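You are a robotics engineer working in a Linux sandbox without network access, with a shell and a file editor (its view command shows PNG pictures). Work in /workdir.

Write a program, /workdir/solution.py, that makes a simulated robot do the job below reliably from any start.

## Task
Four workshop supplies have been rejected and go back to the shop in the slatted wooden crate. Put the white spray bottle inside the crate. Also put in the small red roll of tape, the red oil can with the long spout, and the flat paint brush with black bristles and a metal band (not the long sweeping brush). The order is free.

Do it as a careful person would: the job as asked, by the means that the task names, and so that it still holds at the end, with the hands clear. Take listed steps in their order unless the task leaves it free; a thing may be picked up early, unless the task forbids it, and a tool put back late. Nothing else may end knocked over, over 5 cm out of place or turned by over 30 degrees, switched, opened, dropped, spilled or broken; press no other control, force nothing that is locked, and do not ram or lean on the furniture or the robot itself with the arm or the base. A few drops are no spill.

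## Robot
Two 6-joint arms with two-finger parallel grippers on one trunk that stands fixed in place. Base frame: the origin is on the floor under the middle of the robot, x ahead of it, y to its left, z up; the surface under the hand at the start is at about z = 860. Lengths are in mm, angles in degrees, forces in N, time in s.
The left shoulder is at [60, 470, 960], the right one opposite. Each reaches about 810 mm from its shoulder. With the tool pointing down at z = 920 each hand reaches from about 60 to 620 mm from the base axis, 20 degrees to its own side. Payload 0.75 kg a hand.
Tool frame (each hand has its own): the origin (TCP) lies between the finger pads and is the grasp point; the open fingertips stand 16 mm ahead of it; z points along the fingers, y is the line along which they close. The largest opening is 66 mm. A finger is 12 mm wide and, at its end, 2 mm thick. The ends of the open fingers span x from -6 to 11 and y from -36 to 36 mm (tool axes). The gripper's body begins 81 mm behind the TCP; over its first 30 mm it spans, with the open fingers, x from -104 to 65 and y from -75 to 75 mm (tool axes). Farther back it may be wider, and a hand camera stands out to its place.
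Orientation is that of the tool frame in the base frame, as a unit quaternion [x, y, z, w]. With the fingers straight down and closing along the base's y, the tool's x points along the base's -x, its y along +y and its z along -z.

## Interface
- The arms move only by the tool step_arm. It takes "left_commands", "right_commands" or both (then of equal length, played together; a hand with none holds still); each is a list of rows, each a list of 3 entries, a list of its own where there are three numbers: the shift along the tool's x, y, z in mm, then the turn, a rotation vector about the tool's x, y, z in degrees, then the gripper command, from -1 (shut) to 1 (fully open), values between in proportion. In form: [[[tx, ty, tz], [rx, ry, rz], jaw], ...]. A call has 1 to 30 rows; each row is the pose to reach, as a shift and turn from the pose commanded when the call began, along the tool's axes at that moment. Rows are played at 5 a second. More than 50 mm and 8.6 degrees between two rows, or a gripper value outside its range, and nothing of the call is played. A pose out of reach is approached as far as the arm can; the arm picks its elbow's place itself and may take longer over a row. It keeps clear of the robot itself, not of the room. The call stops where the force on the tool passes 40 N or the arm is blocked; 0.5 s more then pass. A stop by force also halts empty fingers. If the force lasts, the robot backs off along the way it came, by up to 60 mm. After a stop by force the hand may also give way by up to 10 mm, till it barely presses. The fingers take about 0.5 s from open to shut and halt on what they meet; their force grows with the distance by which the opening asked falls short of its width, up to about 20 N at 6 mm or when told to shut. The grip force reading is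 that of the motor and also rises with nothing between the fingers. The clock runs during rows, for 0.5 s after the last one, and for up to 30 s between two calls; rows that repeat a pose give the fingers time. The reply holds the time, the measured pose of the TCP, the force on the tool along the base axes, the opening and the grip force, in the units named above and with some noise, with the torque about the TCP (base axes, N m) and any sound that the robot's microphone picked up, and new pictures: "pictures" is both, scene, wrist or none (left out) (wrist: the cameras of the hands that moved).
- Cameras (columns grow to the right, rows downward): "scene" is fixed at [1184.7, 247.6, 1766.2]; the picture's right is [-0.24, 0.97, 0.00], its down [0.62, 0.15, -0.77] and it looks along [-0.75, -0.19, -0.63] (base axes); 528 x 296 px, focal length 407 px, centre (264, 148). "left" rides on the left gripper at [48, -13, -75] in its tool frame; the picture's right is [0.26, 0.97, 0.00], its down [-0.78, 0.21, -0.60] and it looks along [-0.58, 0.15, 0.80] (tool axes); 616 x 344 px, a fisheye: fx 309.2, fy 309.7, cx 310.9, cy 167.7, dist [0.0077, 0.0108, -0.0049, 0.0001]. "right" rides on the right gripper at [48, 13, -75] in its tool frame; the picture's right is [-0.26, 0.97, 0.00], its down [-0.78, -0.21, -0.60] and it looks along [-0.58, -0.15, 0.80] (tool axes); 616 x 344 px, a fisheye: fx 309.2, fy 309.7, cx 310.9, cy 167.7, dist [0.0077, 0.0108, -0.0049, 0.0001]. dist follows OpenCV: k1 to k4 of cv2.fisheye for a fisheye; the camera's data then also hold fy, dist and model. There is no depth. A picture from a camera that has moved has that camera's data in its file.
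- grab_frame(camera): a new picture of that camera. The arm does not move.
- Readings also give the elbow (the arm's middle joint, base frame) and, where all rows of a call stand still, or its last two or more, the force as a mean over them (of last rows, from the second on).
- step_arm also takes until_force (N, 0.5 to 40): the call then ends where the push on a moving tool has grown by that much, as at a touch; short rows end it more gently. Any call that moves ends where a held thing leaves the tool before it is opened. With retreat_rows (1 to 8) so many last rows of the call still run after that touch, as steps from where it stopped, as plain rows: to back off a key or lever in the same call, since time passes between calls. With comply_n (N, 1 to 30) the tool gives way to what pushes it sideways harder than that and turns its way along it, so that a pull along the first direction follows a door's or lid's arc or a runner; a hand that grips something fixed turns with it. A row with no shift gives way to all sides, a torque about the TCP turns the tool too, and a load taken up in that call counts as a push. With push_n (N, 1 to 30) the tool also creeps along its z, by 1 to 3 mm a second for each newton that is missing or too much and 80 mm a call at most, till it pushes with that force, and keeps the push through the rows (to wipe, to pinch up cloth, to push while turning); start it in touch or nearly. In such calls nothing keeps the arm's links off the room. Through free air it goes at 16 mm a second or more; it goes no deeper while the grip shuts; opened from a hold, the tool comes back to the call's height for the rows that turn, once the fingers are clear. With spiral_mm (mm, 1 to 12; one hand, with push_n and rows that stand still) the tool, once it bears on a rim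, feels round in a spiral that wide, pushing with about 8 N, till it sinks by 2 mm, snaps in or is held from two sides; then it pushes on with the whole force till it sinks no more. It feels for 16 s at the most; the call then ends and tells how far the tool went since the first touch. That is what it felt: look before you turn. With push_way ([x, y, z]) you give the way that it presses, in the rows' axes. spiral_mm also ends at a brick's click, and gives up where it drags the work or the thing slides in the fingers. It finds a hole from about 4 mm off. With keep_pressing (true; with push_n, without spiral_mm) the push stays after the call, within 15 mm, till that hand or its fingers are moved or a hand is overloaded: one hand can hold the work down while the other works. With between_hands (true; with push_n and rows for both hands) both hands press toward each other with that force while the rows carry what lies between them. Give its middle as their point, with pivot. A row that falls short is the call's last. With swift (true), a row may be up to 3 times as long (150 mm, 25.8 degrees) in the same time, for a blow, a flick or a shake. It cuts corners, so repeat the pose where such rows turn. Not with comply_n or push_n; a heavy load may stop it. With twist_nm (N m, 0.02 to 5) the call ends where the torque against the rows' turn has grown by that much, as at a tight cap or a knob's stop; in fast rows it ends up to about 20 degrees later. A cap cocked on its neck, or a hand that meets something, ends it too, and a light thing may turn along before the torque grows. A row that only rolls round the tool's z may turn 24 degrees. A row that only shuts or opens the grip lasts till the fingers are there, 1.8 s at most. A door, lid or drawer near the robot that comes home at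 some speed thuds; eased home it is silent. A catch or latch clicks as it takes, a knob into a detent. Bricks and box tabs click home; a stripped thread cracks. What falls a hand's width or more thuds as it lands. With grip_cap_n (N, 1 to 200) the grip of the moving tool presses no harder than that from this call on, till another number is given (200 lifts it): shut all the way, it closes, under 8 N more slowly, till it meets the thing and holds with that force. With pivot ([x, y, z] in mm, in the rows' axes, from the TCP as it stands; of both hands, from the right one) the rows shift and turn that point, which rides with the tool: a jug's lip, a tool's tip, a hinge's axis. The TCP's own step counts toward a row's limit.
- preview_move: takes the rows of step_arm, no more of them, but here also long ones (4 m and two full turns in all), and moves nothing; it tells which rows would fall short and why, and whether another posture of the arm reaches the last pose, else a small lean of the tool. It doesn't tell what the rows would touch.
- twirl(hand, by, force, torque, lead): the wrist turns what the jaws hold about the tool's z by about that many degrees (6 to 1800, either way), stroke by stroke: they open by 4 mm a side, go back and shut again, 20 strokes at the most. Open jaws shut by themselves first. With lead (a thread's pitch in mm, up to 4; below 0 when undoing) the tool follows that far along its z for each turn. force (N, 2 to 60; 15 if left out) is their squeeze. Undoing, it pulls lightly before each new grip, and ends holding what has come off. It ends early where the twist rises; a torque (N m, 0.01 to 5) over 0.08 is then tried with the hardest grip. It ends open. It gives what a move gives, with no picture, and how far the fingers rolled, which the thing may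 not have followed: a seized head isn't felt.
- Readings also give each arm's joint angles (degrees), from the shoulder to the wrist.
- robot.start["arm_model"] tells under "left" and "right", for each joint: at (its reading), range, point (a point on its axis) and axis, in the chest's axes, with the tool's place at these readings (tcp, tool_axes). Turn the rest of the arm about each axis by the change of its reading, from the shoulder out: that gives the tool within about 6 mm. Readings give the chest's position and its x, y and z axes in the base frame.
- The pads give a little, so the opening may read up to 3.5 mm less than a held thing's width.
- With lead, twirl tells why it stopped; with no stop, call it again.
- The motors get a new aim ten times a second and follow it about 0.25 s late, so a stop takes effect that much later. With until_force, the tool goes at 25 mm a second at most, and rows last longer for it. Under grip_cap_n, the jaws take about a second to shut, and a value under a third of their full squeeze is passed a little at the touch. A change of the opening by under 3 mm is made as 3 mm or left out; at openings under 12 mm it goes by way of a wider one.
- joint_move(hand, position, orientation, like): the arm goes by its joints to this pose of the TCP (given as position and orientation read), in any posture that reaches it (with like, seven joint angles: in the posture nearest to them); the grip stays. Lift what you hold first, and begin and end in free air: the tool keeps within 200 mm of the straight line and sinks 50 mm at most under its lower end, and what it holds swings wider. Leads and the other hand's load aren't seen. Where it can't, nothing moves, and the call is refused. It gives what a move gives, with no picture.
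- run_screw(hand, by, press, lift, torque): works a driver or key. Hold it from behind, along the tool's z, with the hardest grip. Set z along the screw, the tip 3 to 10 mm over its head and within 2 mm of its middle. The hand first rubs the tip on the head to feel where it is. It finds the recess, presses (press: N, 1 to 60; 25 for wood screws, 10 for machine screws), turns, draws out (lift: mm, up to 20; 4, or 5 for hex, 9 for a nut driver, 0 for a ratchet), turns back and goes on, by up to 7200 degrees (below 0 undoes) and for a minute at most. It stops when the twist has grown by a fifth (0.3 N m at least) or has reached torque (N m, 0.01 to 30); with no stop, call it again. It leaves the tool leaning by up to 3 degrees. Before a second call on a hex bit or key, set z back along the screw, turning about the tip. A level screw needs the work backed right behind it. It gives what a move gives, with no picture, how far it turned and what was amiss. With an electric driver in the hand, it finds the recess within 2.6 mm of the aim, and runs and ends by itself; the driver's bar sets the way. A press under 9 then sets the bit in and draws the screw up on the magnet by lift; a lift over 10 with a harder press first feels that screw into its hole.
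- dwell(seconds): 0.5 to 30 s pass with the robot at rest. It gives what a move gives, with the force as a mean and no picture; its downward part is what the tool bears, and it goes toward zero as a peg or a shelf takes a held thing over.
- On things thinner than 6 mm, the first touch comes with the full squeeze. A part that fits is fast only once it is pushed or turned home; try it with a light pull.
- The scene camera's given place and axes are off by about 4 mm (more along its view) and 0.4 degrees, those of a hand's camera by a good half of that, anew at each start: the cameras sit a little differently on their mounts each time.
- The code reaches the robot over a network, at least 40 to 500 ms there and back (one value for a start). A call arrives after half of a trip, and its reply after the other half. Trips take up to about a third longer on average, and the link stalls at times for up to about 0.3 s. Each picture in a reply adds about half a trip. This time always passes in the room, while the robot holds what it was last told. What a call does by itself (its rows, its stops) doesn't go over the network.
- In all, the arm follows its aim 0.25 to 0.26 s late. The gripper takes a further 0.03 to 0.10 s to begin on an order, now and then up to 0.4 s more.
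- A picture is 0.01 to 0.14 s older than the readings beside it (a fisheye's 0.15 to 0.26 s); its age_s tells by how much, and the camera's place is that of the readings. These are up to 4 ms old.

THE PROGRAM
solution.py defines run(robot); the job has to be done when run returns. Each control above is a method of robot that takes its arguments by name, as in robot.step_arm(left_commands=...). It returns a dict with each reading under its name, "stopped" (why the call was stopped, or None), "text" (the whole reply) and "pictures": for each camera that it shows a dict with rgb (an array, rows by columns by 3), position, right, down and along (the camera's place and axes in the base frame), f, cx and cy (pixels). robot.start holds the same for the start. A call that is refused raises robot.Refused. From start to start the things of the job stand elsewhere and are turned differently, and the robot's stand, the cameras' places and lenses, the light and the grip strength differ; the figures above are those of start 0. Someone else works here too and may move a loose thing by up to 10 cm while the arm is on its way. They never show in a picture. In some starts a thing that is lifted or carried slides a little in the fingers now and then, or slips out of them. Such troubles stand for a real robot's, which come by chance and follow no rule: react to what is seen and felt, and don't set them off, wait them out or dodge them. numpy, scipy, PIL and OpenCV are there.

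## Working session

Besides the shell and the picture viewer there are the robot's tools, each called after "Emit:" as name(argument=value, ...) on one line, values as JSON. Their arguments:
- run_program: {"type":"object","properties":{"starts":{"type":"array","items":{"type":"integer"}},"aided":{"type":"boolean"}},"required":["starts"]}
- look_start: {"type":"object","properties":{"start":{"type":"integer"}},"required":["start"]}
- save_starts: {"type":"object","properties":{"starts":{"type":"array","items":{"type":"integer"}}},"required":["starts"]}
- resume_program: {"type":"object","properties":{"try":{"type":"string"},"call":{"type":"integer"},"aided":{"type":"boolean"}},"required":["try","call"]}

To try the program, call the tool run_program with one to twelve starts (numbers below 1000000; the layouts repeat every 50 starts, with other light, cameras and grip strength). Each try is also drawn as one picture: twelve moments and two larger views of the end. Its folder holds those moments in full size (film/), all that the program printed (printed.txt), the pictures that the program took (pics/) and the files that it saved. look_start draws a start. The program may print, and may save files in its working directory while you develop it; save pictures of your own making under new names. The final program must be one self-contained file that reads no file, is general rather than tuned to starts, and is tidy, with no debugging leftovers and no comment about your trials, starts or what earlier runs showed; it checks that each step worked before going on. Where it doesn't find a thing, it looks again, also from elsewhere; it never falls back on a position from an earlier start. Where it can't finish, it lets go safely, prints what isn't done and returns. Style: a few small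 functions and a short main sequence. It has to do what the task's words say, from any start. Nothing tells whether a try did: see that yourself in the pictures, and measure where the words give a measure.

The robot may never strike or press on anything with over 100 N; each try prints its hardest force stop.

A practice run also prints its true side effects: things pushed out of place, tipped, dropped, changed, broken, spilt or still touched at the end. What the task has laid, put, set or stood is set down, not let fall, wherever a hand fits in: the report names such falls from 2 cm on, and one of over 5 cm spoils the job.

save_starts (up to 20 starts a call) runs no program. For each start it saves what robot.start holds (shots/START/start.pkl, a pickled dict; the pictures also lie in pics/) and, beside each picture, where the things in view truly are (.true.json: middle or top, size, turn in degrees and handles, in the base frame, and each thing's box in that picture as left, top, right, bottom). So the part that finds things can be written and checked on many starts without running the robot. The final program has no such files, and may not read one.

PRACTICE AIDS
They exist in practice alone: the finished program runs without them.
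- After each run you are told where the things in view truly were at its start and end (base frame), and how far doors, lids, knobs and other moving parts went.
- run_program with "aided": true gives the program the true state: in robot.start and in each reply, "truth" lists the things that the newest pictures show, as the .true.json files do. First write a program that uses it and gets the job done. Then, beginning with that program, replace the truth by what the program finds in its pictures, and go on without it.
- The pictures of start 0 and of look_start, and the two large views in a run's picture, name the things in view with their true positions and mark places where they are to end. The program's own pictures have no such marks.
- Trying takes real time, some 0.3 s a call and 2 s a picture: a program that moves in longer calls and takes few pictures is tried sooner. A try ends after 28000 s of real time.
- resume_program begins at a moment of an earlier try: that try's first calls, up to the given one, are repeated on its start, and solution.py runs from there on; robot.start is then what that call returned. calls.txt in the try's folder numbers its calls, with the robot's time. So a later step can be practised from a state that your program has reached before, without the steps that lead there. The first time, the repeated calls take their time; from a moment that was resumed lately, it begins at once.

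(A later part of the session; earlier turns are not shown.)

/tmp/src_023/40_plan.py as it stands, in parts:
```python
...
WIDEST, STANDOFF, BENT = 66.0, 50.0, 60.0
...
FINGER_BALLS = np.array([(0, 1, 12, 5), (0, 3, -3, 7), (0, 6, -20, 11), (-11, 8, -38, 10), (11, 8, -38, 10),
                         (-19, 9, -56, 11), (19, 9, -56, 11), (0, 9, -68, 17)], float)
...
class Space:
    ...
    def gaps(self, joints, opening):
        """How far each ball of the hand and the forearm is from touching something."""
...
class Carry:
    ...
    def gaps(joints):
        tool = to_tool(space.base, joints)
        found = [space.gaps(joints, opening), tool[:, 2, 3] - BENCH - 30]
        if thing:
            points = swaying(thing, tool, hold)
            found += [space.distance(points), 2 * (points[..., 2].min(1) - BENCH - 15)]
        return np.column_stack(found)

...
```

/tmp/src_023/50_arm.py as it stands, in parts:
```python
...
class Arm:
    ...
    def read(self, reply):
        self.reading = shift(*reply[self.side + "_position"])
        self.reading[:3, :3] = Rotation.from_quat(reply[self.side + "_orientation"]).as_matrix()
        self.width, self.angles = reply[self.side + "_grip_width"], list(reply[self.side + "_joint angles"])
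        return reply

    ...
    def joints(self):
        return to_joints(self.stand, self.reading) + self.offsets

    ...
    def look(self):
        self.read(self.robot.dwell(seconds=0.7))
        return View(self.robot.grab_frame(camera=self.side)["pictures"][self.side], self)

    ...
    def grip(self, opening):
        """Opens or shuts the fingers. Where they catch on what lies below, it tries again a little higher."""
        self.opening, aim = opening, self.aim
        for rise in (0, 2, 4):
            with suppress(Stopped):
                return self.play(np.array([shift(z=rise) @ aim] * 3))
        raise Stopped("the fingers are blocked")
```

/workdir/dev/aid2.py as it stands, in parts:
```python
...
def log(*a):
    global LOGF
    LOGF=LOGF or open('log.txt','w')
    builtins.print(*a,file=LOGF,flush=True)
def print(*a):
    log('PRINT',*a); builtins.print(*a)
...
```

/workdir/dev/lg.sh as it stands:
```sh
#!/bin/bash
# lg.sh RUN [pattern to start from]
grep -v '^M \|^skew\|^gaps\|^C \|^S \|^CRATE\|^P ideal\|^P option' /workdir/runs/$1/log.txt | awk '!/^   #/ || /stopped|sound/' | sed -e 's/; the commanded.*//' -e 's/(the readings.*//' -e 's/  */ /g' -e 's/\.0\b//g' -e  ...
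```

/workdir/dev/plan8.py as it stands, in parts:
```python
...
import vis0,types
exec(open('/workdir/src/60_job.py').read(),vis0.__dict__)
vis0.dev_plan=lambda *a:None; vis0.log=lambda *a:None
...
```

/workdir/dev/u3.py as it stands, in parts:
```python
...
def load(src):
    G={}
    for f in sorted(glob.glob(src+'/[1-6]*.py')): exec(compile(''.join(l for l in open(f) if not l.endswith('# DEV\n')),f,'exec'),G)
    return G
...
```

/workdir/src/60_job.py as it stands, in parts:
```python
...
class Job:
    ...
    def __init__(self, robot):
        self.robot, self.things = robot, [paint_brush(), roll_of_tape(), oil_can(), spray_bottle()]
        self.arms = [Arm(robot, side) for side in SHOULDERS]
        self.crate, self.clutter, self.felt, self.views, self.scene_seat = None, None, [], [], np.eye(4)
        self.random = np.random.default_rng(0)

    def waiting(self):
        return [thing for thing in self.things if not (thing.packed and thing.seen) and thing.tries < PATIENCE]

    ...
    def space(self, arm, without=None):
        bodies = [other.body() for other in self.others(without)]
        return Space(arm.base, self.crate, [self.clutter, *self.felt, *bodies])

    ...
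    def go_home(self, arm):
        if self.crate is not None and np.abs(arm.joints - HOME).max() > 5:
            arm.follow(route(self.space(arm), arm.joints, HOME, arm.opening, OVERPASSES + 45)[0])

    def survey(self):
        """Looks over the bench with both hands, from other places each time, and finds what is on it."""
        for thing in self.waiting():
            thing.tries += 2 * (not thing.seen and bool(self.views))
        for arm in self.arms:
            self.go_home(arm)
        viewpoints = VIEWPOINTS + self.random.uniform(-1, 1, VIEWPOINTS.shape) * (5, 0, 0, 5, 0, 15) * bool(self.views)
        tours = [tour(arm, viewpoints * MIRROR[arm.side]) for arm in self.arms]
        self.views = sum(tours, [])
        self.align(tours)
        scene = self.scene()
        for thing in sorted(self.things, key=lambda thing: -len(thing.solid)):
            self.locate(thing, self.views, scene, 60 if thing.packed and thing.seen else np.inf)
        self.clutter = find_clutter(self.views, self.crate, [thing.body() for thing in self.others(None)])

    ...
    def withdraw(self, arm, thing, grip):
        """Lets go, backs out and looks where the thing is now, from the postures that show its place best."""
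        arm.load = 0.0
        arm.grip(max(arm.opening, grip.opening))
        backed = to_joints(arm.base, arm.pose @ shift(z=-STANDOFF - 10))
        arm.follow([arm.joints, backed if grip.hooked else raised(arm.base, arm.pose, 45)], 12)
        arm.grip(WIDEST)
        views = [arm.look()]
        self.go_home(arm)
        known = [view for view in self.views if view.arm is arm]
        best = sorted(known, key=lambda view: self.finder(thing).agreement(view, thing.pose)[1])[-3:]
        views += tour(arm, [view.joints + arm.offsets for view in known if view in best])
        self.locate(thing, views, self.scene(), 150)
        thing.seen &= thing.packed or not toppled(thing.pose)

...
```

Emit:
run_program(starts=[109,117,119,122,126,127,133,134,135,113], aided=true)

```text
start 109: the program ran to its end; ended at 576 s after 239 calls; force stops 0; side effects: none; picture: runs/024_start109/film.png
truly, at the start (base frame, mm): spray bottle middle [361.0, -268.0, 995.0], turned 180.0 degrees; wooden crate middle [434.0, -21.0, 965.0], turned 5.0 degrees; insulating tape middle [485.0, -505.0, 869.0], turned 61.0 degrees; oil can middle [454.0, 238.0, 953.0], turned -175.0 degrees; paint brush middle [350.0, 419.0, 868.0], turned -93.0 degrees; spray bottle trigger middle [397.0, -268.0, 1085.0], turned to -0.0 degrees (shut 0.0, open 20.0); hex bolt middle [482.0, -438.0, 888.0], turned -163.0 degrees; hex bolt middle [502.0, -373.0, 866.0], turned -109.0 degrees; hex nut middle [538.0, -432.0, 864.0], turned 180.0 degrees; hex bolt middle [503.0, -321.0, 866.0], turned 83.0 degrees; pine test block middle [535.0, 600.0, 879.0], turned -177.0 degrees; 9/16 inch spanner middle [565.0, 395.0, 864.0], turned -172.0 degrees; hex nut middle [551.0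, -344.0, 864.0], turned -134.0 degrees; hex nut middle [568.0, -369.0, 864.0], turned -157.0 degrees; hex bolt middle [502.0, -254.0, 866.0], turned -143.0 degrees; flat washer middle [586.0, -422.0, 861.0], turned -169.0 degrees
truly, at the end (base frame, mm): spray bottle middle [522.0, -61.0, 1007.0], turned 124.0 degrees; wooden crate middle [434.0, -21.0, 965.0], turned 5.0 degrees; insulating tape middle [307.0, -66.0, 881.0], turned 119.0 degrees; oil can middle [427.0, -65.0, 965.0], turned 138.0 degrees; paint brush middle [373.0, 37.0, 880.0], turned 22.0 degrees; hex bolt middle [482.0, -438.0, 888.0], turned -163.0 degrees; hex bolt middle [502.0, -373.0, 866.0], turned -109.0 degrees; pine test block middle [535.0, 600.0, 879.0], turned -177.0 degrees; hex nut middle [538.0, -432.0, 864.0], turned 180.0 degrees; hex bolt middle [503.0, -321.0, 866.0], turned 83.0 degrees; 9/16 inch spanner middle [565.0, 395.0, 864.0], turned -172.0 degrees; hex nut middle [551.0, -344.0, 864.0], turned -134.0 degrees; hex nut middle [568.0, -369.0, 864.0], turned -157.0 degrees
truly, parts that move: spray bottle trigger turns from 0 (shut) to 20 (open) degrees: -0 at the start, -0 to -0 on the way, -0 at the end; hanger wheel turns from 0 (shut) to 360 (open) degrees: 0 at the start, 0 to 0 on the way, 0 at the end
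Setback: the paint brush has been moved
The paint brush is in the crate.
The roll of tape is in the crate.
The oil can is in the crate.
The spray bottle is in the crate.

start 117: the program ran to its end; ended at 603 s after 248 calls; force stops 0; side effects: none; picture: runs/024_start117/film.png
truly, at the start (base frame, mm): spray bottle middle [427.0, -330.0, 995.0], turned 124.0 degrees; wooden crate middle [520.0, -90.0, 965.0], turned -180.0 degrees; insulating tape middle [496.0, -582.0, 869.0], turned 144.0 degrees; oil can middle [442.0, 128.0, 953.0], turned 174.0 degrees; paint brush middle [380.0, 350.0, 868.0], turned -134.0 degrees; spray bottle trigger middle [448.0, -360.0, 1085.0], turned to -0.0 degrees (shut 0.0, open 20.0); hex bolt middle [532.0, -488.0, 888.0], turned -163.0 degrees; hex bolt middle [552.0, -423.0, 866.0], turned -109.0 degrees; hex bolt middle [553.0, -371.0, 866.0], turned 83.0 degrees; pine test block middle [585.0, 550.0, 879.0], turned -177.0 degrees; safety goggles middle [370.0, 790.0, 897.0], turned -80.0 degrees; hex nut middle [588.0, -482.0, 864.0], turned 180.0 degrees; hex nut middle [601.0, -394.0, 864.0], turned -134.0 degrees; hex nut middle [618.0, -419.0, 864.0], turned -157.0 degrees; 9/16 inch spanner middle [615.0, 345.0, 864.0], turned -172.0 degrees; flat washer middle [636.0, -472.0, 861.0], turned -169.0 degrees
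truly, at the end (base frame, mm): spray bottle middle [586.0, -134.0, 1007.0], turned 112.0 degrees; wooden crate middle [520.0, -88.0, 965.0], turned 180.0 degrees; insulating tape middle [393.0, -128.0, 881.0], turned 18.0 degrees; oil can middle [521.0, -15.0, 965.0], turned 151.0 degrees; paint brush middle [448.0, -67.0, 880.0], turned -55.0 degrees; hex bolt middle [532.0, -488.0, 888.0], turned -163.0 degrees; hex bolt middle [552.0, -423.0, 866.0], turned -109.0 degrees; hex bolt middle [553.0, -371.0, 866.0], turned 83.0 degrees; hex nut middle [588.0, -482.0, 864.0], turned 180.0 degrees; spray bottle trigger middle [600.0, -168.0, 1097.0], turned to -0.0 degrees (shut 0.0, open 20.0); pine test block middle [585.0, 550.0, 879.0], turned -177.0 degrees
truly, parts that move: spray bottle trigger turns from 0 (shut) to 20 (open) degrees: -0 at the start, -0 to -0 on the way, -0 at the end; hanger wheel turns from 0 (shut) to 360 (open) degrees: 0 at the start, 0 to 0 on the way, 0 at the end
The paint brush is in the crate.
The roll of tape is in the crate.
The oil can is in the crate.
The spray bottle is in the crate.

start 119: the program ran to its end; ended at 639 s after 276 calls; force stops 1, the hardest at 40 N; side effects: none; picture: runs/024_start119/film.png
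truly, at the start (base frame, mm): spray bottle middle [360.0, -263.0, 995.0], turned 9.0 degrees; wooden crate middle [470.0, -40.0, 965.0], turned -180.0 degrees; insulating tape middle [252.0, -400.0, 869.0], turned 171.0 degrees; oil can middle [341.0, 208.0, 953.0], turned -150.0 degrees; paint brush middle [324.0, 410.0, 868.0], turned -54.0 degrees; spray bottle trigger middle [323.0, -269.0, 1085.0], turned to -0.0 degrees (shut 0.0, open 20.0); hex bolt middle [482.0, -438.0, 888.0], turned -163.0 degrees; hex bolt middle [502.0, -373.0, 866.0], turned -109.0 degrees; hex nut middle [538.0, -432.0, 864.0], turned 180.0 degrees; hex bolt middle [503.0, -321.0, 866.0], turned 83.0 degrees; pine test block middle [535.0, 600.0, 879.0], turned -177.0 degrees; 9/16 inch spanner middle [565.0, 395.0, 864.0], turned -172.0 degrees; flat washer middle [586.0, -422.0, 861.0], turned -169.0 degrees; hex bolt middle [502.0, -254.0, 866.0], turned -143.0 degrees; flat washer middle [578.0, -311.0, 861.0], turned -125.0 degrees; flat washer middle [614.0, -397.0, 861.0], turned -158.0 degrees
truly, at the end (base frame, mm): spray bottle middle [542.0, -38.0, 1007.0], turned -72.0 degrees; wooden crate middle [470.0, -40.0, 965.0], turned -180.0 degrees; insulating tape middle [358.0, -104.0, 881.0], turned -155.0 degrees; oil can middle [466.0, 40.0, 965.0], turned -164.0 degrees; paint brush middle [412.0, -32.0, 880.0], turned -51.0 degrees; hex bolt middle [482.0, -438.0, 888.0], turned -163.0 degrees; hex bolt middle [502.0, -373.0, 866.0], turned -109.0 degrees; hex nut middle [538.0, -432.0, 864.0], turned 180.0 degrees; pine test block middle [535.0, 600.0, 879.0], turned -177.0 degrees; hex bolt middle [503.0, -321.0, 866.0], turned 83.0 degrees; 9/16 inch spanner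 middle [565.0, 395.0, 864.0], turned -172.0 degrees; hex nut middle [551.0, -344.0, 864.0], turned -134.0 degrees; hex nut middle [568.0, -369.0, 864.0], turned -157.0 degrees; hex bolt middle [502.0, -254.0, 866.0], turned -143.0 degrees
truly, parts that move: spray bottle trigger turns from 0 (shut) to 20 (open) degrees: -0 at the start, -0 to -0 on the way, -0 at the end; hanger wheel turns from 0 (shut) to 360 (open) degrees: 0 at the start, 0 to 0 on the way, 0 at the end
Setback: the paint brush has been moved
The paint brush is in the crate.
The roll of tape is in the crate.
The oil can is in the crate.
The spray bottle is in the crate.

start 122: the program ran to its end; ended at 582 s after 277 calls; force stops 0; side effects: none; picture: runs/024_start122/film.png
truly, at the start (base frame, mm): spray bottle middle [368.0, -298.0, 995.0], turned -80.0 degrees; wooden crate middle [520.0, -40.0, 965.0], turned -180.0 degrees; insulating tape middle [352.0, -459.0, 869.0], turned 83.0 degrees; oil can middle [542.0, 241.0, 953.0], turned -85.0 degrees; paint brush middle [418.0, 399.0, 868.0], turned -110.0 degrees; spray bottle trigger middle [361.0, -261.0, 1085.0], turned to -0.0 degrees (shut 0.0, open 20.0); hex bolt middle [532.0, -438.0, 888.0], turned -163.0 degrees; hex bolt middle [552.0, -373.0, 866.0], turned -109.0 degrees; hex bolt middle [553.0, -321.0, 866.0], turned 83.0 degrees; hex nut middle [588.0, -432.0, 864.0], turned 180.0 degrees; pine test block middle [585.0, 600.0, 879.0], turned -177.0 degrees; 9/16 inch spanner middle [615.0, 395.0, 864.0], turned -172.0 degrees; hex nut middle [601.0, -344.0, 864.0], turned -134.0 degrees; hex nut middle [618.0, -369.0, 864.0], turned -157.0 degrees
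truly, at the end (base frame, mm): spray bottle middle [604.0, -41.0, 1007.0], turned -161.0 degrees; wooden crate middle [520.0, -39.0, 965.0], turned 180.0 degrees; insulating tape middle [394.0, -96.0, 881.0], turned -131.0 degrees; oil can middle [505.0, 44.0, 965.0], turned 174.0 degrees; paint brush middle [455.0, -29.0, 880.0], turned -54.0 degrees; hex bolt middle [532.0, -438.0, 888.0], turned -163.0 degrees; hex bolt middle [552.0, -373.0, 866.0], turned -109.0 degrees; hex bolt middle [553.0, -321.0, 866.0], turned 83.0 degrees; hex nut middle [588.0, -432.0, 864.0], turned 180.0 degrees
truly, parts that move: spray bottle trigger turns from 0 (shut) to 20 (open) degrees: -0 at the start, -0 to -0 on the way, -0 at the end; hanger wheel turns from 0 (shut) to 360 (open) degrees: 0 at the start, 0 to 0 on the way, 0 at the end
Setback: the roll of tape has been moved
The paint brush is in the crate.
The roll of tape is in the crate.
The oil can is in the crate.
The spray bottle is in the crate.

start 126: the program ran to its end; ended at 783 s after 349 calls; force stops 0; side effects: none; picture: runs/024_start126/film.png
truly, at the start (base frame, mm): spray bottle middle [313.0, -394.0, 995.0], turned 1.0 degrees; wooden crate middle [470.0, -90.0, 965.0], turned -180.0 degrees; insulating tape middle [396.0, -531.0, 869.0], turned 26.0 degrees; oil can middle [419.0, 156.0, 953.0], turned -14.0 degrees; paint brush middle [404.0, 357.0, 868.0], turned -95.0 degrees; spray bottle trigger middle [276.0, -395.0, 1085.0], turned to -0.0 degrees (shut 0.0, open 20.0); hex bolt middle [482.0, -488.0, 888.0], turned -163.0 degrees; hex bolt middle [502.0, -423.0, 866.0], turned -109.0 degrees; hex bolt middle [503.0, -371.0, 866.0], turned 83.0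 degrees; pine test block middle [535.0, 550.0, 879.0], turned -177.0 degrees; hex nut middle [538.0, -482.0, 864.0], turned 180.0 degrees; hex nut middle [551.0, -394.0, 864.0], turned -134.0 degrees; hex nut middle [568.0, -419.0, 864.0], turned -157.0 degrees; safety goggles middle [320.0, 790.0, 897.0], turned -80.0 degrees; 9/16 inch spanner middle [565.0, 345.0, 864.0], turned -172.0 degrees; flat washer middle [586.0, -472.0, 861.0], turned -169.0 degrees
truly, at the end (base frame, mm): spray bottle middle [531.0, -87.0, 1007.0], turned -69.0 degrees; wooden crate middle [469.0, -88.0, 965.0], turned 180.0 degrees; insulating tape middle [347.0, -129.0, 881.0], turned -150.0 degrees; oil can middle [458.0, -2.0, 965.0], turned 173.0 degrees; paint brush middle [410.0, -76.0, 880.0], turned -54.0 degrees; hex bolt middle [482.0, -488.0, 888.0], turned -163.0 degrees; hex bolt middle [502.0, -423.0, 866.0], turned -109.0 degrees; hex bolt middle [503.0, -371.0, 866.0], turned 83.0 degrees; pine test block middle [535.0, 550.0, 879.0], turned -177.0 degrees; hex nut middle [538.0, -482.0, 864.0], turned 180.0 degrees; hex nut middle [551.0, -394.0, 864.0], turned -134.0 degrees; hex nut middle [568.0, -419.0, 864.0], turned -157.0 degrees; safety goggles middle [320.0, 790.0, 897.0], turned -80.0 degrees; 9/16 inch spanner middle [565.0, 345.0, 864.0], turned -172.0 degrees; flat washer middle [586.0, -472.0, 861.0], turned -169.0 degrees
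truly, parts that move: spray bottle trigger turns from 0 (shut) to 20 (open) degrees: -0 at the start, -0 to -0 on the way, -0 at the end; hanger wheel turns from 0 (shut) to 360 (open) degrees: 0 at the start, 0 to 0 on the way, 0 at the end
Setback: the paint brush is gone from its place
The paint brush is in the crate.
The roll of tape is in the crate.
The oil can is in the crate.
The spray bottle is in the crate.

start 127: the program ran to its end; ended at 462 s after 212 calls; force stops 0; side effects: none; picture: runs/024_start127/film.png
truly, at the start (base frame, mm): spray bottle middle [287.0, -370.0, 995.0], turned -23.0 degrees; wooden crate middle [470.0, -40.0, 965.0], turned -180.0 degrees; insulating tape middle [419.0, -445.0, 869.0], turned -157.0 degrees; oil can middle [496.0, 235.0, 953.0], turned 90.0 degrees; paint brush middle [299.0, 373.0, 868.0], turned 85.0 degrees; spray bottle trigger middle [253.0, -356.0, 1085.0], turned to -0.0 degrees (shut 0.0, open 20.0); hex bolt middle [482.0, -438.0, 888.0], turned -163.0 degrees; hex bolt middle [502.0, -373.0, 866.0], turned -109.0 degrees; hex nut middle [538.0, -432.0, 864.0], turned 180.0 degrees; hex bolt middle [503.0, -321.0, 866.0], turned 83.0 degrees; pine test block middle [535.0, 600.0, 879.0], turned -177.0 degrees; 9/16 inch spanner middle [565.0, 395.0, 864.0], turned -172.0 degrees; hex nut middle [568.0, -369.0, 864.0], turned -157.0 degrees; flat washer middle [586.0, -422.0, 861.0], turned -169.0 degrees; flat washer middle [578.0, -311.0, 861.0], turned -125.0 degrees; flat washer middle [614.0, -397.0, 861.0], turned -158.0 degrees
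truly, at the end (base frame, mm): spray bottle middle [439.0, 49.0, 1007.0], turned -24.0 degrees; wooden crate middle [470.0, -40.0, 965.0], turned 180.0 degrees; insulating tape middle [355.0, -105.0, 881.0], turned 77.0 degrees; oil can middle [550.0, -56.0, 965.0], turned 141.0 degrees; paint brush middle [414.0, -32.0, 880.0], turned -53.0 degrees; hex bolt middle [482.0, -438.0, 888.0], turned -163.0 degrees; hex bolt middle [502.0, -373.0, 866.0], turned -109.0 degrees; hex nut middle [538.0, -432.0, 864.0], turned 180.0 degrees; pine test block middle [535.0, 600.0, 879.0], turned -177.0 degrees; hex bolt middle [503.0, -321.0, 866.0], turned 83.0 degrees; 9/16 inch spanner middle [565.0, 395.0, 864.0], turned -172.0 degrees; spray bottle trigger middle [405.0, 64.0, 1097.0], turned to -0.0 degrees (shut 0.0, open 20.0); hex nut middle [568.0, -369.0, 864.0], turned -157.0 degrees; flat washer middle [586.0, -422.0, 861.0], turned -169.0 degrees
truly, parts that move: spray bottle trigger turns from 0 (shut) to 20 (open) degrees: -0 at the start, -0 to -0 on the way, -0 at the end; hanger wheel turns from 0 (shut) to 360 (open) degrees: 0 at the start, 0 to 0 on the way, 0 at the end
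The paint brush is in the crate.
The roll of tape is in the crate.
The oil can is in the crate.
The spray bottle is in the crate.

start 133: the program ran to its end; ended at 585 s after 276 calls; force stops 1, the hardest at 40 N; side effects: none; picture: runs/024_start133/film.png
truly, at the start (base frame, mm): spray bottle middle [347.0, -279.0, 995.0], turned -173.0 degrees; wooden crate middle [455.0, -71.0, 965.0], turned -178.0 degrees; insulating tape middle [305.0, -485.0, 869.0], turned -163.0 degrees; oil can middle [348.0, 148.0, 953.0], turned 3.0 degrees; paint brush middle [379.0, 366.0, 868.0], turned 76.0 degrees; spray bottle trigger middle [384.0, -274.0, 1085.0], turned to -0.0 degrees (shut 0.0, open 20.0); hex bolt middle [482.0, -488.0, 888.0], turned -163.0 degrees; hex bolt middle [502.0, -423.0, 866.0], turned -109.0 degrees; hex bolt middle [503.0, -371.0, 866.0], turned 83.0 degrees; pine test block middle [535.0, 550.0, 879.0], turned -177.0 degrees; hex nut middle [538.0, -482.0, 864.0], turned 180.0 degrees; hex bolt middle [502.0, -304.0, 866.0], turned -143.0 degrees; hex nut middle [551.0, -394.0, 864.0], turned -134.0 degrees; hex nut middle [568.0, -419.0, 864.0], turned -157.0 degrees; safety goggles middle [320.0, 790.0, 897.0], turned -80.0 degrees; 9/16 inch spanner middle [565.0, 345.0, 864.0], turned -172.0 degrees
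truly, at the end (base frame, mm): spray bottle middle [559.0, -6.0, 1007.0], turned 143.0 degrees; wooden crate middle [455.0, -71.0, 965.0], turned -178.0 degrees; insulating tape middle [337.0, -119.0, 881.0], turned 103.0 degrees; oil can middle [517.0, -85.0, 965.0], turned 124.0 degrees; paint brush middle [395.0, -63.0, 880.0], turned -53.0 degrees; hex bolt middle [482.0, -488.0, 888.0], turned -163.0 degrees; hex bolt middle [502.0, -423.0, 866.0], turned -109.0 degrees; hex bolt middle [503.0, -371.0, 866.0], turned 83.0 degrees; pine test block middle [535.0, 550.0, 879.0], turned -177.0 degrees; hex nut middle [538.0, -482.0, 864.0], turned 180.0 degrees; hex bolt middle [502.0, -304.0, 866.0], turned -143.0 degrees; hex nut middle [551.0, -394.0, 864.0], turned -134.0 degrees; hex nut middle [568.0, -419.0, 864.0], turned -157.0 degrees; safety goggles middle [320.0, 790.0, 897.0], turned -80.0 degrees
truly, parts that move: spray bottle trigger turns from 0 (shut) to 20 (open) degrees: -0 at the start, -0 to -0 on the way, -0 at the end; hanger wheel turns from 0 (shut) to 360 (open) degrees: 0 at the start, 0 to 0 on the way, 0 at the end
Setback: the roll of tape has been moved
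The paint brush is in the crate.
The roll of tape is in the crate.
The oil can is in the crate.
The spray bottle is in the crate.

start 134: the program ran to its end; ended at 585 s after 248 calls; force stops 0; side effects: none; picture: runs/024_start134/film.png
truly, at the start (base frame, mm): spray bottle middle [427.0, -298.0, 995.0], turned 98.0 degrees; wooden crate middle [549.0, -36.0, 965.0], turned 0.0 degrees; insulating tape middle [499.0, -436.0, 869.0], turned -58.0 degrees; oil can middle [443.0, 172.0, 953.0], turned -178.0 degrees; paint brush middle [415.0, 383.0, 868.0], turned -3.0 degrees; spray bottle trigger middle [433.0, -335.0, 1085.0], turned to -0.0 degrees (shut 0.0, open 20.0); hex bolt middle [582.0, -438.0, 888.0], turned -163.0 degrees; hex bolt middle [602.0, -373.0, 866.0], turned -109.0 degrees
truly, at the end (base frame, mm): spray bottle middle [605.0, -36.0, 1007.0], turned 126.0 degrees; wooden crate middle [548.0, -34.0, 965.0], turned 0.0 degrees; insulating tape middle [429.0, -81.0, 881.0], turned -21.0 degrees; oil can middle [539.0, 50.0, 965.0], turned 173.0 degrees; paint brush middle [490.0, -23.0, 880.0], turned -52.0 degrees; hex bolt middle [582.0, -438.0, 888.0], turned -163.0 degrees
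truly, parts that move: spray bottle trigger turns from 0 (shut) to 20 (open) degrees: -0 at the start, -0 to -0 on the way, -0 at the end; hanger wheel turns from 0 (shut) to 360 (open) degrees: 0 at the start, 0 to 0 on the way, 0 at the end
The paint brush is in the crate.
The roll of tape is in the crate.
The oil can is in the crate.
The spray bottle is in the crate.

start 135: the program ran to its end; ended at 450 s after 218 calls; force stops 1, the hardest at 40 N; side effects: none; picture: runs/024_start135/film.png
truly, at the start (base frame, mm): spray bottle middle [427.0, -250.0, 995.0], turned 48.0 degrees; wooden crate middle [477.0, -11.0, 965.0], turned -1.0 degrees; insulating tape middle [413.0, -395.0, 869.0], turned 123.0 degrees; oil can middle [462.0, 252.0, 953.0], turned 16.0 degrees; paint brush middle [352.0, 442.0, 868.0], turned -173.0 degrees; spray bottle trigger middle [403.0, -277.0, 1085.0], turned to -0.0 degrees (shut 0.0, open 20.0); hex bolt middle [532.0, -438.0, 888.0], turned -163.0 degrees; hex bolt middle [552.0, -373.0, 866.0], turned -109.0 degrees; hex bolt middle [553.0, -321.0, 866.0], turned 83.0 degrees; hex nut middle [588.0, -432.0, 864.0], turned 180.0 degrees; pine test block middle [585.0, 600.0, 879.0], turned -177.0 degrees; 9/16 inch spanner middle [615.0, 395.0, 864.0], turned -172.0 degrees; hex nut middle [601.0, -344.0, 864.0], turned -134.0 degrees; hex bolt middle [552.0, -254.0, 866.0], turned -143.0 degrees; hex nut middle [618.0, -369.0, 864.0], turned -157.0 degrees; safety goggles middle [370.0, 840.0, 897.0], turned -80.0 degrees
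truly, at the end (base frame, mm): spray bottle middle [533.0, 36.0, 1007.0], turned -47.0 degrees; wooden crate middle [477.0, -11.0, 965.0], turned -1.0 degrees; insulating tape middle [406.0, -74.0, 881.0], turned 44.0 degrees; oil can middle [352.0, 5.0, 965.0], turned -108.0 degrees; paint brush middle [420.0, 17.0, 880.0], turned 143.0 degrees; hex bolt middle [532.0, -438.0, 888.0], turned -163.0 degrees; hex bolt middle [552.0, -373.0, 866.0], turned -109.0 degrees; hex bolt middle [553.0, -321.0, 866.0], turned 83.0 degrees; hex nut middle [588.0, -432.0, 864.0], turned 180.0 degrees
truly, parts that move: spray bottle trigger turns from 0 (shut) to 20 (open) degrees: -0 at the start, -0 to -0 on the way, -0 at the end; hanger wheel turns from 0 (shut) to 360 (open) degrees: 0 at the start, 0 to 0 on the way, 0 at the end
The paint brush is in the crate.
The roll of tape is in the crate.
The oil can is in the crate.
The spray bottle is in the crate.

start 113: the program ran to its end; ended at 784 s after 321 calls; force stops 0; side effects: none; picture: runs/024_start113/film.png
truly, at the start (base frame, mm): spray bottle middle [337.0, -270.0, 995.0], turned -139.0 degrees; wooden crate middle [520.0, 10.0, 965.0], turned -180.0 degrees; insulating tape middle [472.0, -477.0, 869.0], turned -172.0 degrees; oil can middle [455.0, 239.0, 953.0], turned -19.0 degrees; paint brush middle [344.0, 473.0, 868.0], turned -71.0 degrees; spray bottle trigger middle [364.0, -246.0, 1085.0], turned to -0.0 degrees (shut 0.0, open 20.0); hex bolt middle [532.0, -388.0, 888.0], turned -163.0 degrees; hex nut middle [588.0, -382.0, 864.0], turned 180.0 degrees; 9/16 inch spanner middle [615.0, 445.0, 864.0], turned -172.0 degrees; pine test block middle [585.0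, 650.0, 879.0], turned -177.0 degrees
truly, at the end (base frame, mm): spray bottle middle [598.0, -70.0, 1007.0], turned -150.0 degrees; wooden crate middle [520.0, 10.0, 965.0], turned 180.0 degrees; insulating tape middle [424.0, -57.0, 881.0], turned 154.0 degrees; oil can middle [595.0, 22.0, 965.0], turned 155.0 degrees; paint brush middle [465.0, 19.0, 880.0], turned -47.0 degrees; hex bolt middle [532.0, -388.0, 888.0], turned -163.0 degrees; hex bolt middle [552.0, -323.0, 866.0], turned -109.0 degrees
truly, parts that move: spray bottle trigger turns from 0 (shut) to 20 (open) degrees: -0 at the start, -0 to -0 on the way, -0 at the end; hanger wheel turns from 0 (shut) to 360 (open) degrees: 0 at the start, 0 to 0 on the way, 0 at the end
The paint brush is in the crate.
The roll of tape is in the crate.
The oil can is in the crate.
The spray bottle is in the crate.
```

```bash
cd /workdir && python dev/nm.py runs/024_*; dev/lg.sh 024_start109 | sed -n 10,16p; for r in 117 126 134; do grep -B22 -A6 '^T wooden crate' runs/024_start$r/log.txt | tail -29 | grep -v 'grab_frame\|^M \|^C \|^P opt\|^P ideal' | cut -c1-150 | sed 's/  */ /g'; echo; done
```

```text
024_start109 S ['3.18', '2.92'] | br0 g16 | br0 g16 e2 | ta0 g22 e1 | ca1 g30 | bo1 g24
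024_start113 S ['3.44', '2.73', '3.09', '2.39'] | br0 g21 e2 | ta0 g16 e0 | ca2 g18 | ca1 g25 | bo2 g21 UNSEEN
024_start117 S ['3.32', '3.31'] | br0 g7 e1 route8 route8 | ta0 g20 e2 | ca0 g19 | ca2 g1 route4 | bo1 g32
024_start119 S ['3.43', '2.74'] | br0 g19 | br0 g22 e1 STOP route8 | ta0 g22 e1 | ca2 g30 | ca2 g11 | bo1 g42
024_start122 S ['3.29', '3.19'] | br0 g16 e3 | ta0 g19 | ta0 g18 e2 | ca2 g32 | ca2 g6 route5 | bo0 g37
024_start126 S ['3.12', '3.46', '2.9', '3.35'] | br0 g13 | br0 g14 e1 | ta0 g25 e0 | ca2 g29 | ca2 g3 tilt11 route4 UNSEEN | bo1 g39
024_start127 S ['3.44', '3.21'] | br0 g21 e1 | ta0 g22 e0 | ca1 g25 | bo1 g20
024_start133 S ['2.86', '2.99'] | br0 g18 e3 | ta0 g25 | ta0 g25 e4 STOP | ca0 g19 | ca1 g20 | bo1 g28
024_start134 S ['2.85', '2.9'] | br0 g15 e2 | ta0 g19 e1 | ca2 g6 route6 | ca2 g4 tilt13 route5 | bo1 g33
024_start135 S ['2.46', '3.02'] | br0 g18 e6 STOP | ta0 g21 e2 | ca2 g12 tilt12 | bo1 g40
P plan P 0 cost 0.78 gaps [16. 57. 16. 85. 21. 15.] strain 0 [ 0.2 16.4 0. -0.4 0.6 0.1 0.9 1.7] spot [371.3 40.8] 22
F watch P [344.5 424.3 860. ] -93 err [1.2 3.4] -1 d [-0.3 -0.8] seen 2 rel 0.99 0.97/32 0.58/44
T P [288, 398, 868] -103 0 [860, 877]
F watch P [284.1 403.3 860. ] -103 err [2.6 4. ] -1 d [-60.9 -21.7] seen 2 rel -0.29 0.80/17 0.71/53
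F locate P [282.9 402.6 860. ] -102 err [1.4 3.3] 0 d [-1.2 -0.7] seen 5 0.91/63 0.88/64 0.76/72 0.59/51 0.91/17
PRINT Setback: the P has been moved
P plan P 0 cost 0.78 gaps [16. 57. 16. 84. 21. 15.] strain 0 [ 0.2 16.4 0. -0.4 0.6 0.1 0.9 1.7] spot [371.3 40.8] 22
T spray bottle [427.0, -330.0, 995.0] 124.0 0 [860.0, 1130.0]
T wooden crate [520.0, -90.0, 965.0] -180.0 0 [860.0, 1070.0]
T insulating tape [496.0, -582.0, 869.0] 144.0 0 [860.0, 879.0]
T oil can [442.0, 128.0, 953.0] 174.0 0 [860.0, 1046.0]
T paint brush [380.0, 350.0, 868.0] -134.0 0 [860.0, 877.0]
 #1 joint_move left 0 t 0.9 p [ 300.6 470.5 1157.9] f [ 0.7 -0.3 4.6] w 66.1 0.1 
 #2 joint_move right 0 t 2.0 p [ 300.3 -470.2 1158.6] f [ 0.3 -0.1 4.7] w 66.1 0.0 
 #3 step_arm left 3 t 3.5 p [ 299.9 470. 1201.3] f [ -8.9 1.6 -12.4] w 66.1 0.1 

T spray bottle [313.0, -394.0, 995.0] 1.0 0 [860.0, 1130.0]
T wooden crate [470.0, -90.0, 965.0] -180.0 0 [860.0, 1070.0]
T insulating tape [396.0, -531.0, 869.0] 26.0 0 [860.0, 879.0]
T oil can [419.0, 156.0, 953.0] -14.0 0 [860.0, 1046.0]
T paint brush [404.0, 357.0, 868.0] -95.0 0 [860.0, 877.0]
 #1 joint_move left 0 t 0.9 p [ 300.8 470. 1157.6] f [0.1 0.3 4.1] w 66.0 0.0 
 #2 joint_move right 0 t 1.8 p [ 300.3 -470.4 1158.3] f [0.7 0. 4.1] w 66.0 0.1 
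 #3 step_arm left 3 t 3.2 p [ 300.3 470. 1201.2] f [ -9.2 0.5 -13.9] w 66.0 0.1 

T spray bottle [427.0, -298.0, 995.0] 98.0 0 [860.0, 1130.0]
T wooden crate [549.0, -36.0, 965.0] 0.0 0 [860.0, 1070.0]
T insulating tape [499.0, -436.0, 869.0] -58.0 0 [860.0, 879.0]
T oil can [443.0, 172.0, 953.0] -178.0 0 [860.0, 1046.0]
T paint brush [415.0, 383.0, 868.0] -3.0 0 [860.0, 877.0]
 #1 joint_move left 0 t 0.9 p [ 300.4 469.5 1158. ] f [ 0.1 -0.1 3.9] w 65.9 0.2 
 #2 joint_move right 0 t 1.9 p [ 300.5 -469.8 1158. ] f [0.5 0.1 4.2] w 65.9 0.1 
 #3 step_arm left 3 t 3.4 p [ 301.3 471.4 1199.9] f [ -8.7 -1.3 -12.6] w 65.9 0.0 
```

```bash
cd /workdir && python - <<'E'
import pickle,numpy as np
np.set_printoptions(precision=1,suppress=True,linewidth=200)
for r in ('024_start117','024_start126','024_start134','024_start122'):
    s,L=pickle.load(open('runs/%s/log.pkl'%r,'rb')); last=None; print(r)
    for i,(n,kw,x) in enumerate(L):
        for t in x.get('truth') or []:
            if t['name']=='wooden crate':
                c=tuple(t['centre'][:2])
                if last and c!=last:
                    print('  change',i+1,last,c)
                    for j in range(i-2,i+1):
                        n,kw,y=L[j]; side='left' if 'left_commands' in kw else 'right'
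                        if n=='step_arm': print('     ',j+1,side,len(kw[side+'_commands']),np.array(y[side+'_position']),np.array(y[side+'_force']),y[side+'_grip_width'],[ (t['centre'],t['tilt']) for t in y.get('truth') or [] if t['name']=='oil can'])
                last=c
E
grep '^P plan oil' runs/024_start1{17,26,34,22}/log.txt | cut -c1-200 | sed 's/  */ /g'
```

```text
024_start117
  change 196 (520.0, -90.0) (520.0, -88.0)
      194 left 20 [ 496.6   -7.2 1040.4] [ 0.  -1.1  1.7] 16.2 [([516.0, -18.0, 991.0], 5)]
      195 left 4 [ 501.8  -11.5 1019.3] [  9.3 -12.9  15.2] 16.2 [([522.0, -22.0, 971.0], 3)]
      196 left 3 [ 497.8  -15.9 1020.1] [-1.4 -1.3 -0.1] 39.4 [([521.0, -15.0, 965.0], 0)]
024_start126
  change 229 (470.0, -90.0) (469.0, -88.0)
      227 left 3 [ 442.    -3.  1021.6] [-0.9 -2.3  9. ] 39.6 [([458.0, -4.0, 965.0], 0)]
      228 left 5 [ 438.3    1.8 1057.7] [-1.7  3.1 -9.2] 39.6 [([458.0, -4.0, 965.0], 0)]
      229 left 3 [ 436.     0.3 1059.5] [-0.2 -1.6 -7.6] 65.3 [([458.0, -2.0, 965.0], 0)]
024_start134
  change 198 (549.0, -36.0) (548.0, -34.0)
      196 left 3 [ 516.9   55.4 1018.5] [  9.  -12.8  15.3] 40.3 [([539.0, 48.0, 965.0], 0)]
      197 left 5 [ 510.5   60.5 1057.4] [ 1.6 -1.3 -7.8] 40.3 [([539.0, 48.0, 965.0], 0)]
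      198 left 3 [ 508.6   58.3 1060.6] [ 0.1  1.4 -7.4] 65.9 [([539.0, 50.0, 965.0], 0)]
024_start122
  change 227 (520.0, -40.0) (520.0, -39.0)
      225 left 3 [ 485.6   41.3 1020. ] [-0.7  1.3 -1. ] 39.6 [([506.0, 43.0, 965.0], 0)]
      226 left 5 [ 482.2   45.9 1056.5] [ 1.6  0.  -8.4] 39.6 [([506.0, 43.0, 965.0], 0)]
      227 left 3 [ 480.6   43.5 1058. ] [ 4.  -6.1 -5.7] 65.5 [([505.0, 44.0, 965.0], 0)]
runs/024_start117/log.txt:P plan oil can 0 cost 0.19 gaps [76. 19. 81. 95. 37. 95. 78. inf] strain 0 [ 0.9 20. -30. 0.6 1. 0.9 0. 0. ] spot [387.4 192.4] 154
runs/024_start117/log.txt:P plan oil can 2 cost 3.89 gaps [ 1. 81. 15. 95. 13. 0.] strain 4 [ 0.9 38.2 0. -0.1 0.8 -0.2 0. 0. ] spot [490.8 -8.6] 151
runs/024_start126/log.txt:P plan oil can 2 cost 0.51 gaps [87. 29. 45. 86. 46. 43. 31. inf] strain 1 [ 0.2 -20. 0. -1. 1. -0.7 0. 0. ] spot [351.2 208.7] -133
runs/024_start126/log.txt:P plan oil can 2 cost 1.93 gaps [ 3. 47. 10. 46. 16. 27.] strain 2 [ 0.3 36.8 0. -0.2 0.9 -0.1 0. 0. ] spot [442.2 -2.2] 171
runs/024_start134/log.txt:P plan oil can 2 cost 1.23 gaps [59. 10. 77. 73. 6. 93. 55. inf] strain 1 [ 0.1 13.3 0. 0.6 1. 0.8 0. 0. ] spot [403.9 230.6] 149
runs/024_start134/log.txt:P plan oil can 2 cost 2.03 gaps [ 4. 78. 9. 94. 14. 22.] strain 2 [ 0.7 35.9 0. -0.2 0.9 -0. 0. 0. ] spot [521.3 53.6] 175
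runs/024_start122/log.txt:P plan oil can 2 cost 0.89 gaps [87. 79. 64. 85. 76. 60. 32. inf] strain 3 [ 0.8 -20. 0. -0.8 1. -0.7 0. 0. ] spot [451.6 272.8] -132
runs/024_start122/log.txt:P plan oil can 2 cost 1.70 gaps [ 6. 65. 11. 60. 16. 26.] strain 2 [ 0.5 34.1 0. -0.2 0.9 -0.1 0. 0. ] spot [479.9 46.2] 173
```

```bash
cd /workdir && cp -r src /tmp/src_024 && python - <<'E'
def edit(p,*pairs):
    s=open(p).read()
    for a,b in pairs:
        assert s.count(a)==1,(p,a,s.count(a))
        s=s.replace(a,b)
    open(p,'w').write(s)
edit('src/60_job.py',
('''        arm.grip(WIDEST)
        views = [arm.look()]
        self.go_home(arm)
''','''        views, fingers = [], slice(2 * len(FINGER_BALLS))
        if arm.opening == WIDEST or self.space(arm, thing).gaps(arm.joints[None], WIDEST)[0, fingers].min() > 10:
            arm.grip(WIDEST)
            views.append(arm.look())
        self.go_home(arm)
'''),
('''        self.random = np.random.default_rng(0)

''','''        self.random, self.surveyed = np.random.default_rng(0), False

'''),
('''        for thing in self.waiting():
            thing.tries += 2 * (not thing.seen and bool(self.views))
''','''        again, self.surveyed = self.surveyed, True
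        for thing in self.waiting():
            thing.tries += 2 * (again and not thing.seen)
'''),
('(5, 0, 0, 5, 0, 15) * bool(self.views)','(5, 0, 0, 5, 0, 15) * again'))
E
dev/mk.sh; grep -n '.\{121,\}' src/*.py | grep -v 'DEV$'
```

```text
(no output)
```

Emit:
run_program(starts=[226,234,217,232], aided=true)

```text
start 226: the program ran to its end; ended at 745 s after 317 calls; force stops 0; side effects: none; picture: runs/025_start226/film.png
truly, at the start (base frame, mm): spray bottle middle [313.0, -394.0, 995.0], turned 1.0 degrees; wooden crate middle [470.0, -90.0, 965.0], turned -180.0 degrees; insulating tape middle [396.0, -531.0, 869.0], turned 26.0 degrees; oil can middle [419.0, 156.0, 953.0], turned -14.0 degrees; paint brush middle [404.0, 357.0, 868.0], turned -95.0 degrees; spray bottle trigger middle [276.0, -395.0, 1085.0], turned to -0.0 degrees (shut 0.0, open 20.0); hex bolt middle [482.0, -488.0, 888.0], turned -163.0 degrees; hex bolt middle [502.0, -423.0, 866.0], turned -109.0 degrees; hex bolt middle [503.0, -371.0, 866.0], turned 83.0 degrees; pine test block middle [535.0, 550.0, 879.0], turned -177.0 degrees; hex nut middle [538.0, -482.0, 864.0], turned 180.0 degrees; hex nut middle [551.0, -394.0, 864.0], turned -134.0 degrees; hex nut middle [568.0, -419.0, 864.0], turned -157.0 degrees; safety goggles middle [320.0, 790.0, 897.0], turned -80.0 degrees; 9/16 inch spanner middle [565.0, 345.0, 864.0], turned -172.0 degrees; flat washer middle [586.0, -472.0, 861.0], turned -169.0 degrees
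truly, at the end (base frame, mm): spray bottle middle [347.0, -136.0, 1007.0], turned -91.0 degrees; wooden crate middle [470.0, -90.0, 965.0], turned 180.0 degrees; insulating tape middle [554.0, -150.0, 881.0], turned -46.0 degrees; oil can middle [456.0, -5.0, 965.0], turned 173.0 degrees; paint brush middle [406.0, -80.0, 880.0], turned -53.0 degrees; hex bolt middle [482.0, -488.0, 888.0], turned -163.0 degrees; spray bottle trigger middle [348.0, -99.0, 1097.0], turned to -0.0 degrees (shut 0.0, open 20.0); hex bolt middle [502.0, -423.0, 866.0], turned -109.0 degrees; hex bolt middle [503.0, -371.0, 866.0], turned 83.0 degrees; pine test block middle [535.0, 550.0, 879.0], turned -177.0 degrees; hex nut middle [538.0, -482.0, 864.0], turned 180.0 degrees; hex nut middle [551.0, -394.0, 864.0], turned -134.0 degrees; hex nut middle [568.0, -419.0, 864.0], turned -157.0 degrees; safety goggles middle [320.0, 790.0, 897.0], turned -80.0 degrees; flat washer middle [586.0, -472.0, 861.0], turned -169.0 degrees; 9/16 inch spanner middle [565.0, 345.0, 864.0], turned -172.0 degrees
truly, parts that move: spray bottle trigger turns from 0 (shut) to 20 (open) degrees: -0 at the start, -0 to -0 on the way, -0 at the end; hanger wheel turns from 0 (shut) to 360 (open) degrees: 0 at the start, 0 to 0 on the way, 0 at the end
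The paint brush is in the crate.
The roll of tape is in the crate.
The oil can is in the crate.
The spray bottle is in the crate.

start 234: the program ran to its end; ended at 568 s after 246 calls; force stops 0; side effects: none; picture: runs/025_start234/film.png
truly, at the start (base frame, mm): spray bottle middle [427.0, -298.0, 995.0], turned 98.0 degrees; wooden crate middle [549.0, -36.0, 965.0], turned 0.0 degrees; insulating tape middle [499.0, -436.0, 869.0], turned -58.0 degrees; oil can middle [443.0, 172.0, 953.0], turned -178.0 degrees; paint brush middle [415.0, 383.0, 868.0], turned -3.0 degrees; spray bottle trigger middle [433.0, -335.0, 1085.0], turned to -0.0 degrees (shut 0.0, open 20.0); hex bolt middle [582.0, -438.0, 888.0], turned -163.0 degrees; hex bolt middle [602.0, -373.0, 866.0], turned -109.0 degrees
truly, at the end (base frame, mm): spray bottle middle [590.0, -14.0, 1007.0], turned 123.0 degrees; wooden crate middle [549.0, -36.0, 965.0], turned 0.0 degrees; insulating tape middle [454.0, -121.0, 881.0], turned -150.0 degrees; oil can middle [412.0, -61.0, 965.0], turned 79.0 degrees; paint brush middle [488.0, -23.0, 880.0], turned -54.0 degrees; hex bolt middle [582.0, -438.0, 888.0], turned -163.0 degrees
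truly, parts that move: spray bottle trigger turns from 0 (shut) to 20 (open) degrees: -0 at the start, -0 to -0 on the way, -0 at the end; hanger wheel turns from 0 (shut) to 360 (open) degrees: 0 at the start, 0 to 0 on the way, 0 at the end
The paint brush is in the crate.
The roll of tape is in the crate.
The oil can is in the crate.
The spray bottle is in the crate.

start 217: the program ran to its end; ended at 572 s after 247 calls; force stops 0; side effects: none; picture: runs/025_start217/film.png
truly, at the start (base frame, mm): spray bottle middle [427.0, -330.0, 995.0], turned 124.0 degrees; wooden crate middle [520.0, -90.0, 965.0], turned -180.0 degrees; insulating tape middle [496.0, -582.0, 869.0], turned 144.0 degrees; oil can middle [442.0, 128.0, 953.0], turned 174.0 degrees; paint brush middle [380.0, 350.0, 868.0], turned -134.0 degrees; hex bolt middle [532.0, -488.0, 888.0], turned -163.0 degrees; hex bolt middle [552.0, -423.0, 866.0], turned -109.0 degrees; hex bolt middle [553.0, -371.0, 866.0], turned 83.0 degrees; pine test block middle [585.0, 550.0, 879.0], turned -177.0 degrees; safety goggles middle [370.0, 790.0, 897.0], turned -80.0 degrees; hex nut middle [588.0, -482.0, 864.0], turned 180.0 degrees; hex nut middle [601.0, -394.0, 864.0], turned -134.0 degrees; hex nut middle [618.0, -419.0, 864.0], turned -157.0 degrees; 9/16 inch spanner middle [615.0, 345.0, 864.0], turned -172.0 degrees; flat washer middle [636.0, -472.0, 861.0], turned -169.0 degrees
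truly, at the end (base frame, mm): spray bottle middle [570.0, -101.0, 1007.0], turned 118.0 degrees; wooden crate middle [519.0, -88.0, 965.0], turned 180.0 degrees; insulating tape middle [393.0, -128.0, 881.0], turned 2.0 degrees; oil can middle [500.0, -1.0, 965.0], turned 167.0 degrees; paint brush middle [449.0, -69.0, 880.0], turned -56.0 degrees; hex bolt middle [532.0, -488.0, 888.0], turned -163.0 degrees; hex bolt middle [552.0, -423.0, 866.0], turned -109.0 degrees; hex bolt middle [553.0, -371.0, 866.0], turned 83.0 degrees; safety goggles middle [370.0, 790.0, 897.0], turned -80.0 degrees; hex nut middle [588.0, -482.0, 864.0], turned 180.0 degrees; pine test block middle [585.0, 550.0, 879.0], turned -177.0 degrees
truly, parts that move: spray bottle trigger turns from 0 (shut) to 20 (open) degrees: -0 at the start, -0 to -0 on the way, -0 at the end; hanger wheel turns from 0 (shut) to 360 (open) degrees: 0 at the start, 0 to 0 on the way, 0 at the end
The paint brush is in the crate.
The roll of tape is in the crate.
The oil can is in the crate.
The spray bottle is in the crate.

start 232: the program ran to its end; ended at 516 s after 247 calls; force stops 0; side effects: none; picture: runs/025_start232/film.png
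truly, at the start (base frame, mm): spray bottle middle [378.0, -443.0, 995.0], turned 163.0 degrees; wooden crate middle [470.0, -90.0, 965.0], turned -180.0 degrees; insulating tape middle [385.0, -596.0, 869.0], turned -56.0 degrees; oil can middle [379.0, 166.0, 953.0], turned -155.0 degrees; paint brush middle [291.0, 368.0, 868.0], turned -91.0 degrees; spray bottle trigger middle [413.0, -453.0, 1085.0], turned to -0.0 degrees (shut 0.0, open 20.0); hex bolt middle [482.0, -488.0, 888.0], turned -163.0 degrees; hex bolt middle [502.0, -423.0, 866.0], turned -109.0 degrees; hex bolt middle [503.0, -371.0, 866.0], turned 83.0 degrees; pine test block middle [535.0, 550.0, 879.0], turned -177.0 degrees; hex nut middle [538.0, -482.0, 864.0], turned 180.0 degrees; hex bolt middle [502.0, -304.0, 866.0], turned -143.0 degrees; safety goggles middle [320.0, 790.0, 897.0], turned -80.0 degrees; 9/16 inch spanner middle [565.0, 345.0, 864.0], turned -172.0 degrees; flat washer middle [586.0, -472.0, 861.0], turned -169.0 degrees; flat washer middle [578.0, -361.0, 861.0], turned -125.0 degrees
truly, at the end (base frame, mm): spray bottle middle [522.0, -40.0, 1007.0], turned -124.0 degrees; wooden crate middle [470.0, -90.0, 965.0], turned -180.0 degrees; insulating tape middle [556.0, -150.0, 881.0], turned 104.0 degrees; oil can middle [333.0, -110.0, 965.0], turned 94.0 degrees; paint brush middle [405.0, -79.0, 880.0], turned -53.0 degrees; hex bolt middle [482.0, -488.0, 888.0], turned -163.0 degrees; hex bolt middle [502.0, -423.0, 866.0], turned -109.0 degrees; hex bolt middle [503.0, -371.0, 866.0], turned 83.0 degrees; hex nut middle [538.0, -482.0, 864.0], turned 180.0 degrees; pine test block middle [535.0, 550.0, 879.0], turned -177.0 degrees; hex bolt middle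 [502.0, -304.0, 866.0], turned -143.0 degrees; hex nut middle [551.0, -394.0, 864.0], turned -134.0 degrees; hex nut middle [568.0, -419.0, 864.0], turned -157.0 degrees; safety goggles middle [320.0, 790.0, 897.0], turned -80.0 degrees; flat washer middle [586.0, -472.0, 861.0], turned -169.0 degrees
truly, parts that move: spray bottle trigger turns from 0 (shut) to 20 (open) degrees: -0 at the start, -0 to -0 on the way, -0 at the end; hanger wheel turns from 0 (shut) to 360 (open) degrees: 0 at the start, 0 to 0 on the way, 0 at the end
The paint brush is in the crate.
The roll of tape is in the crate.
The oil can is in the crate.
The spray bottle is in the crate.
```

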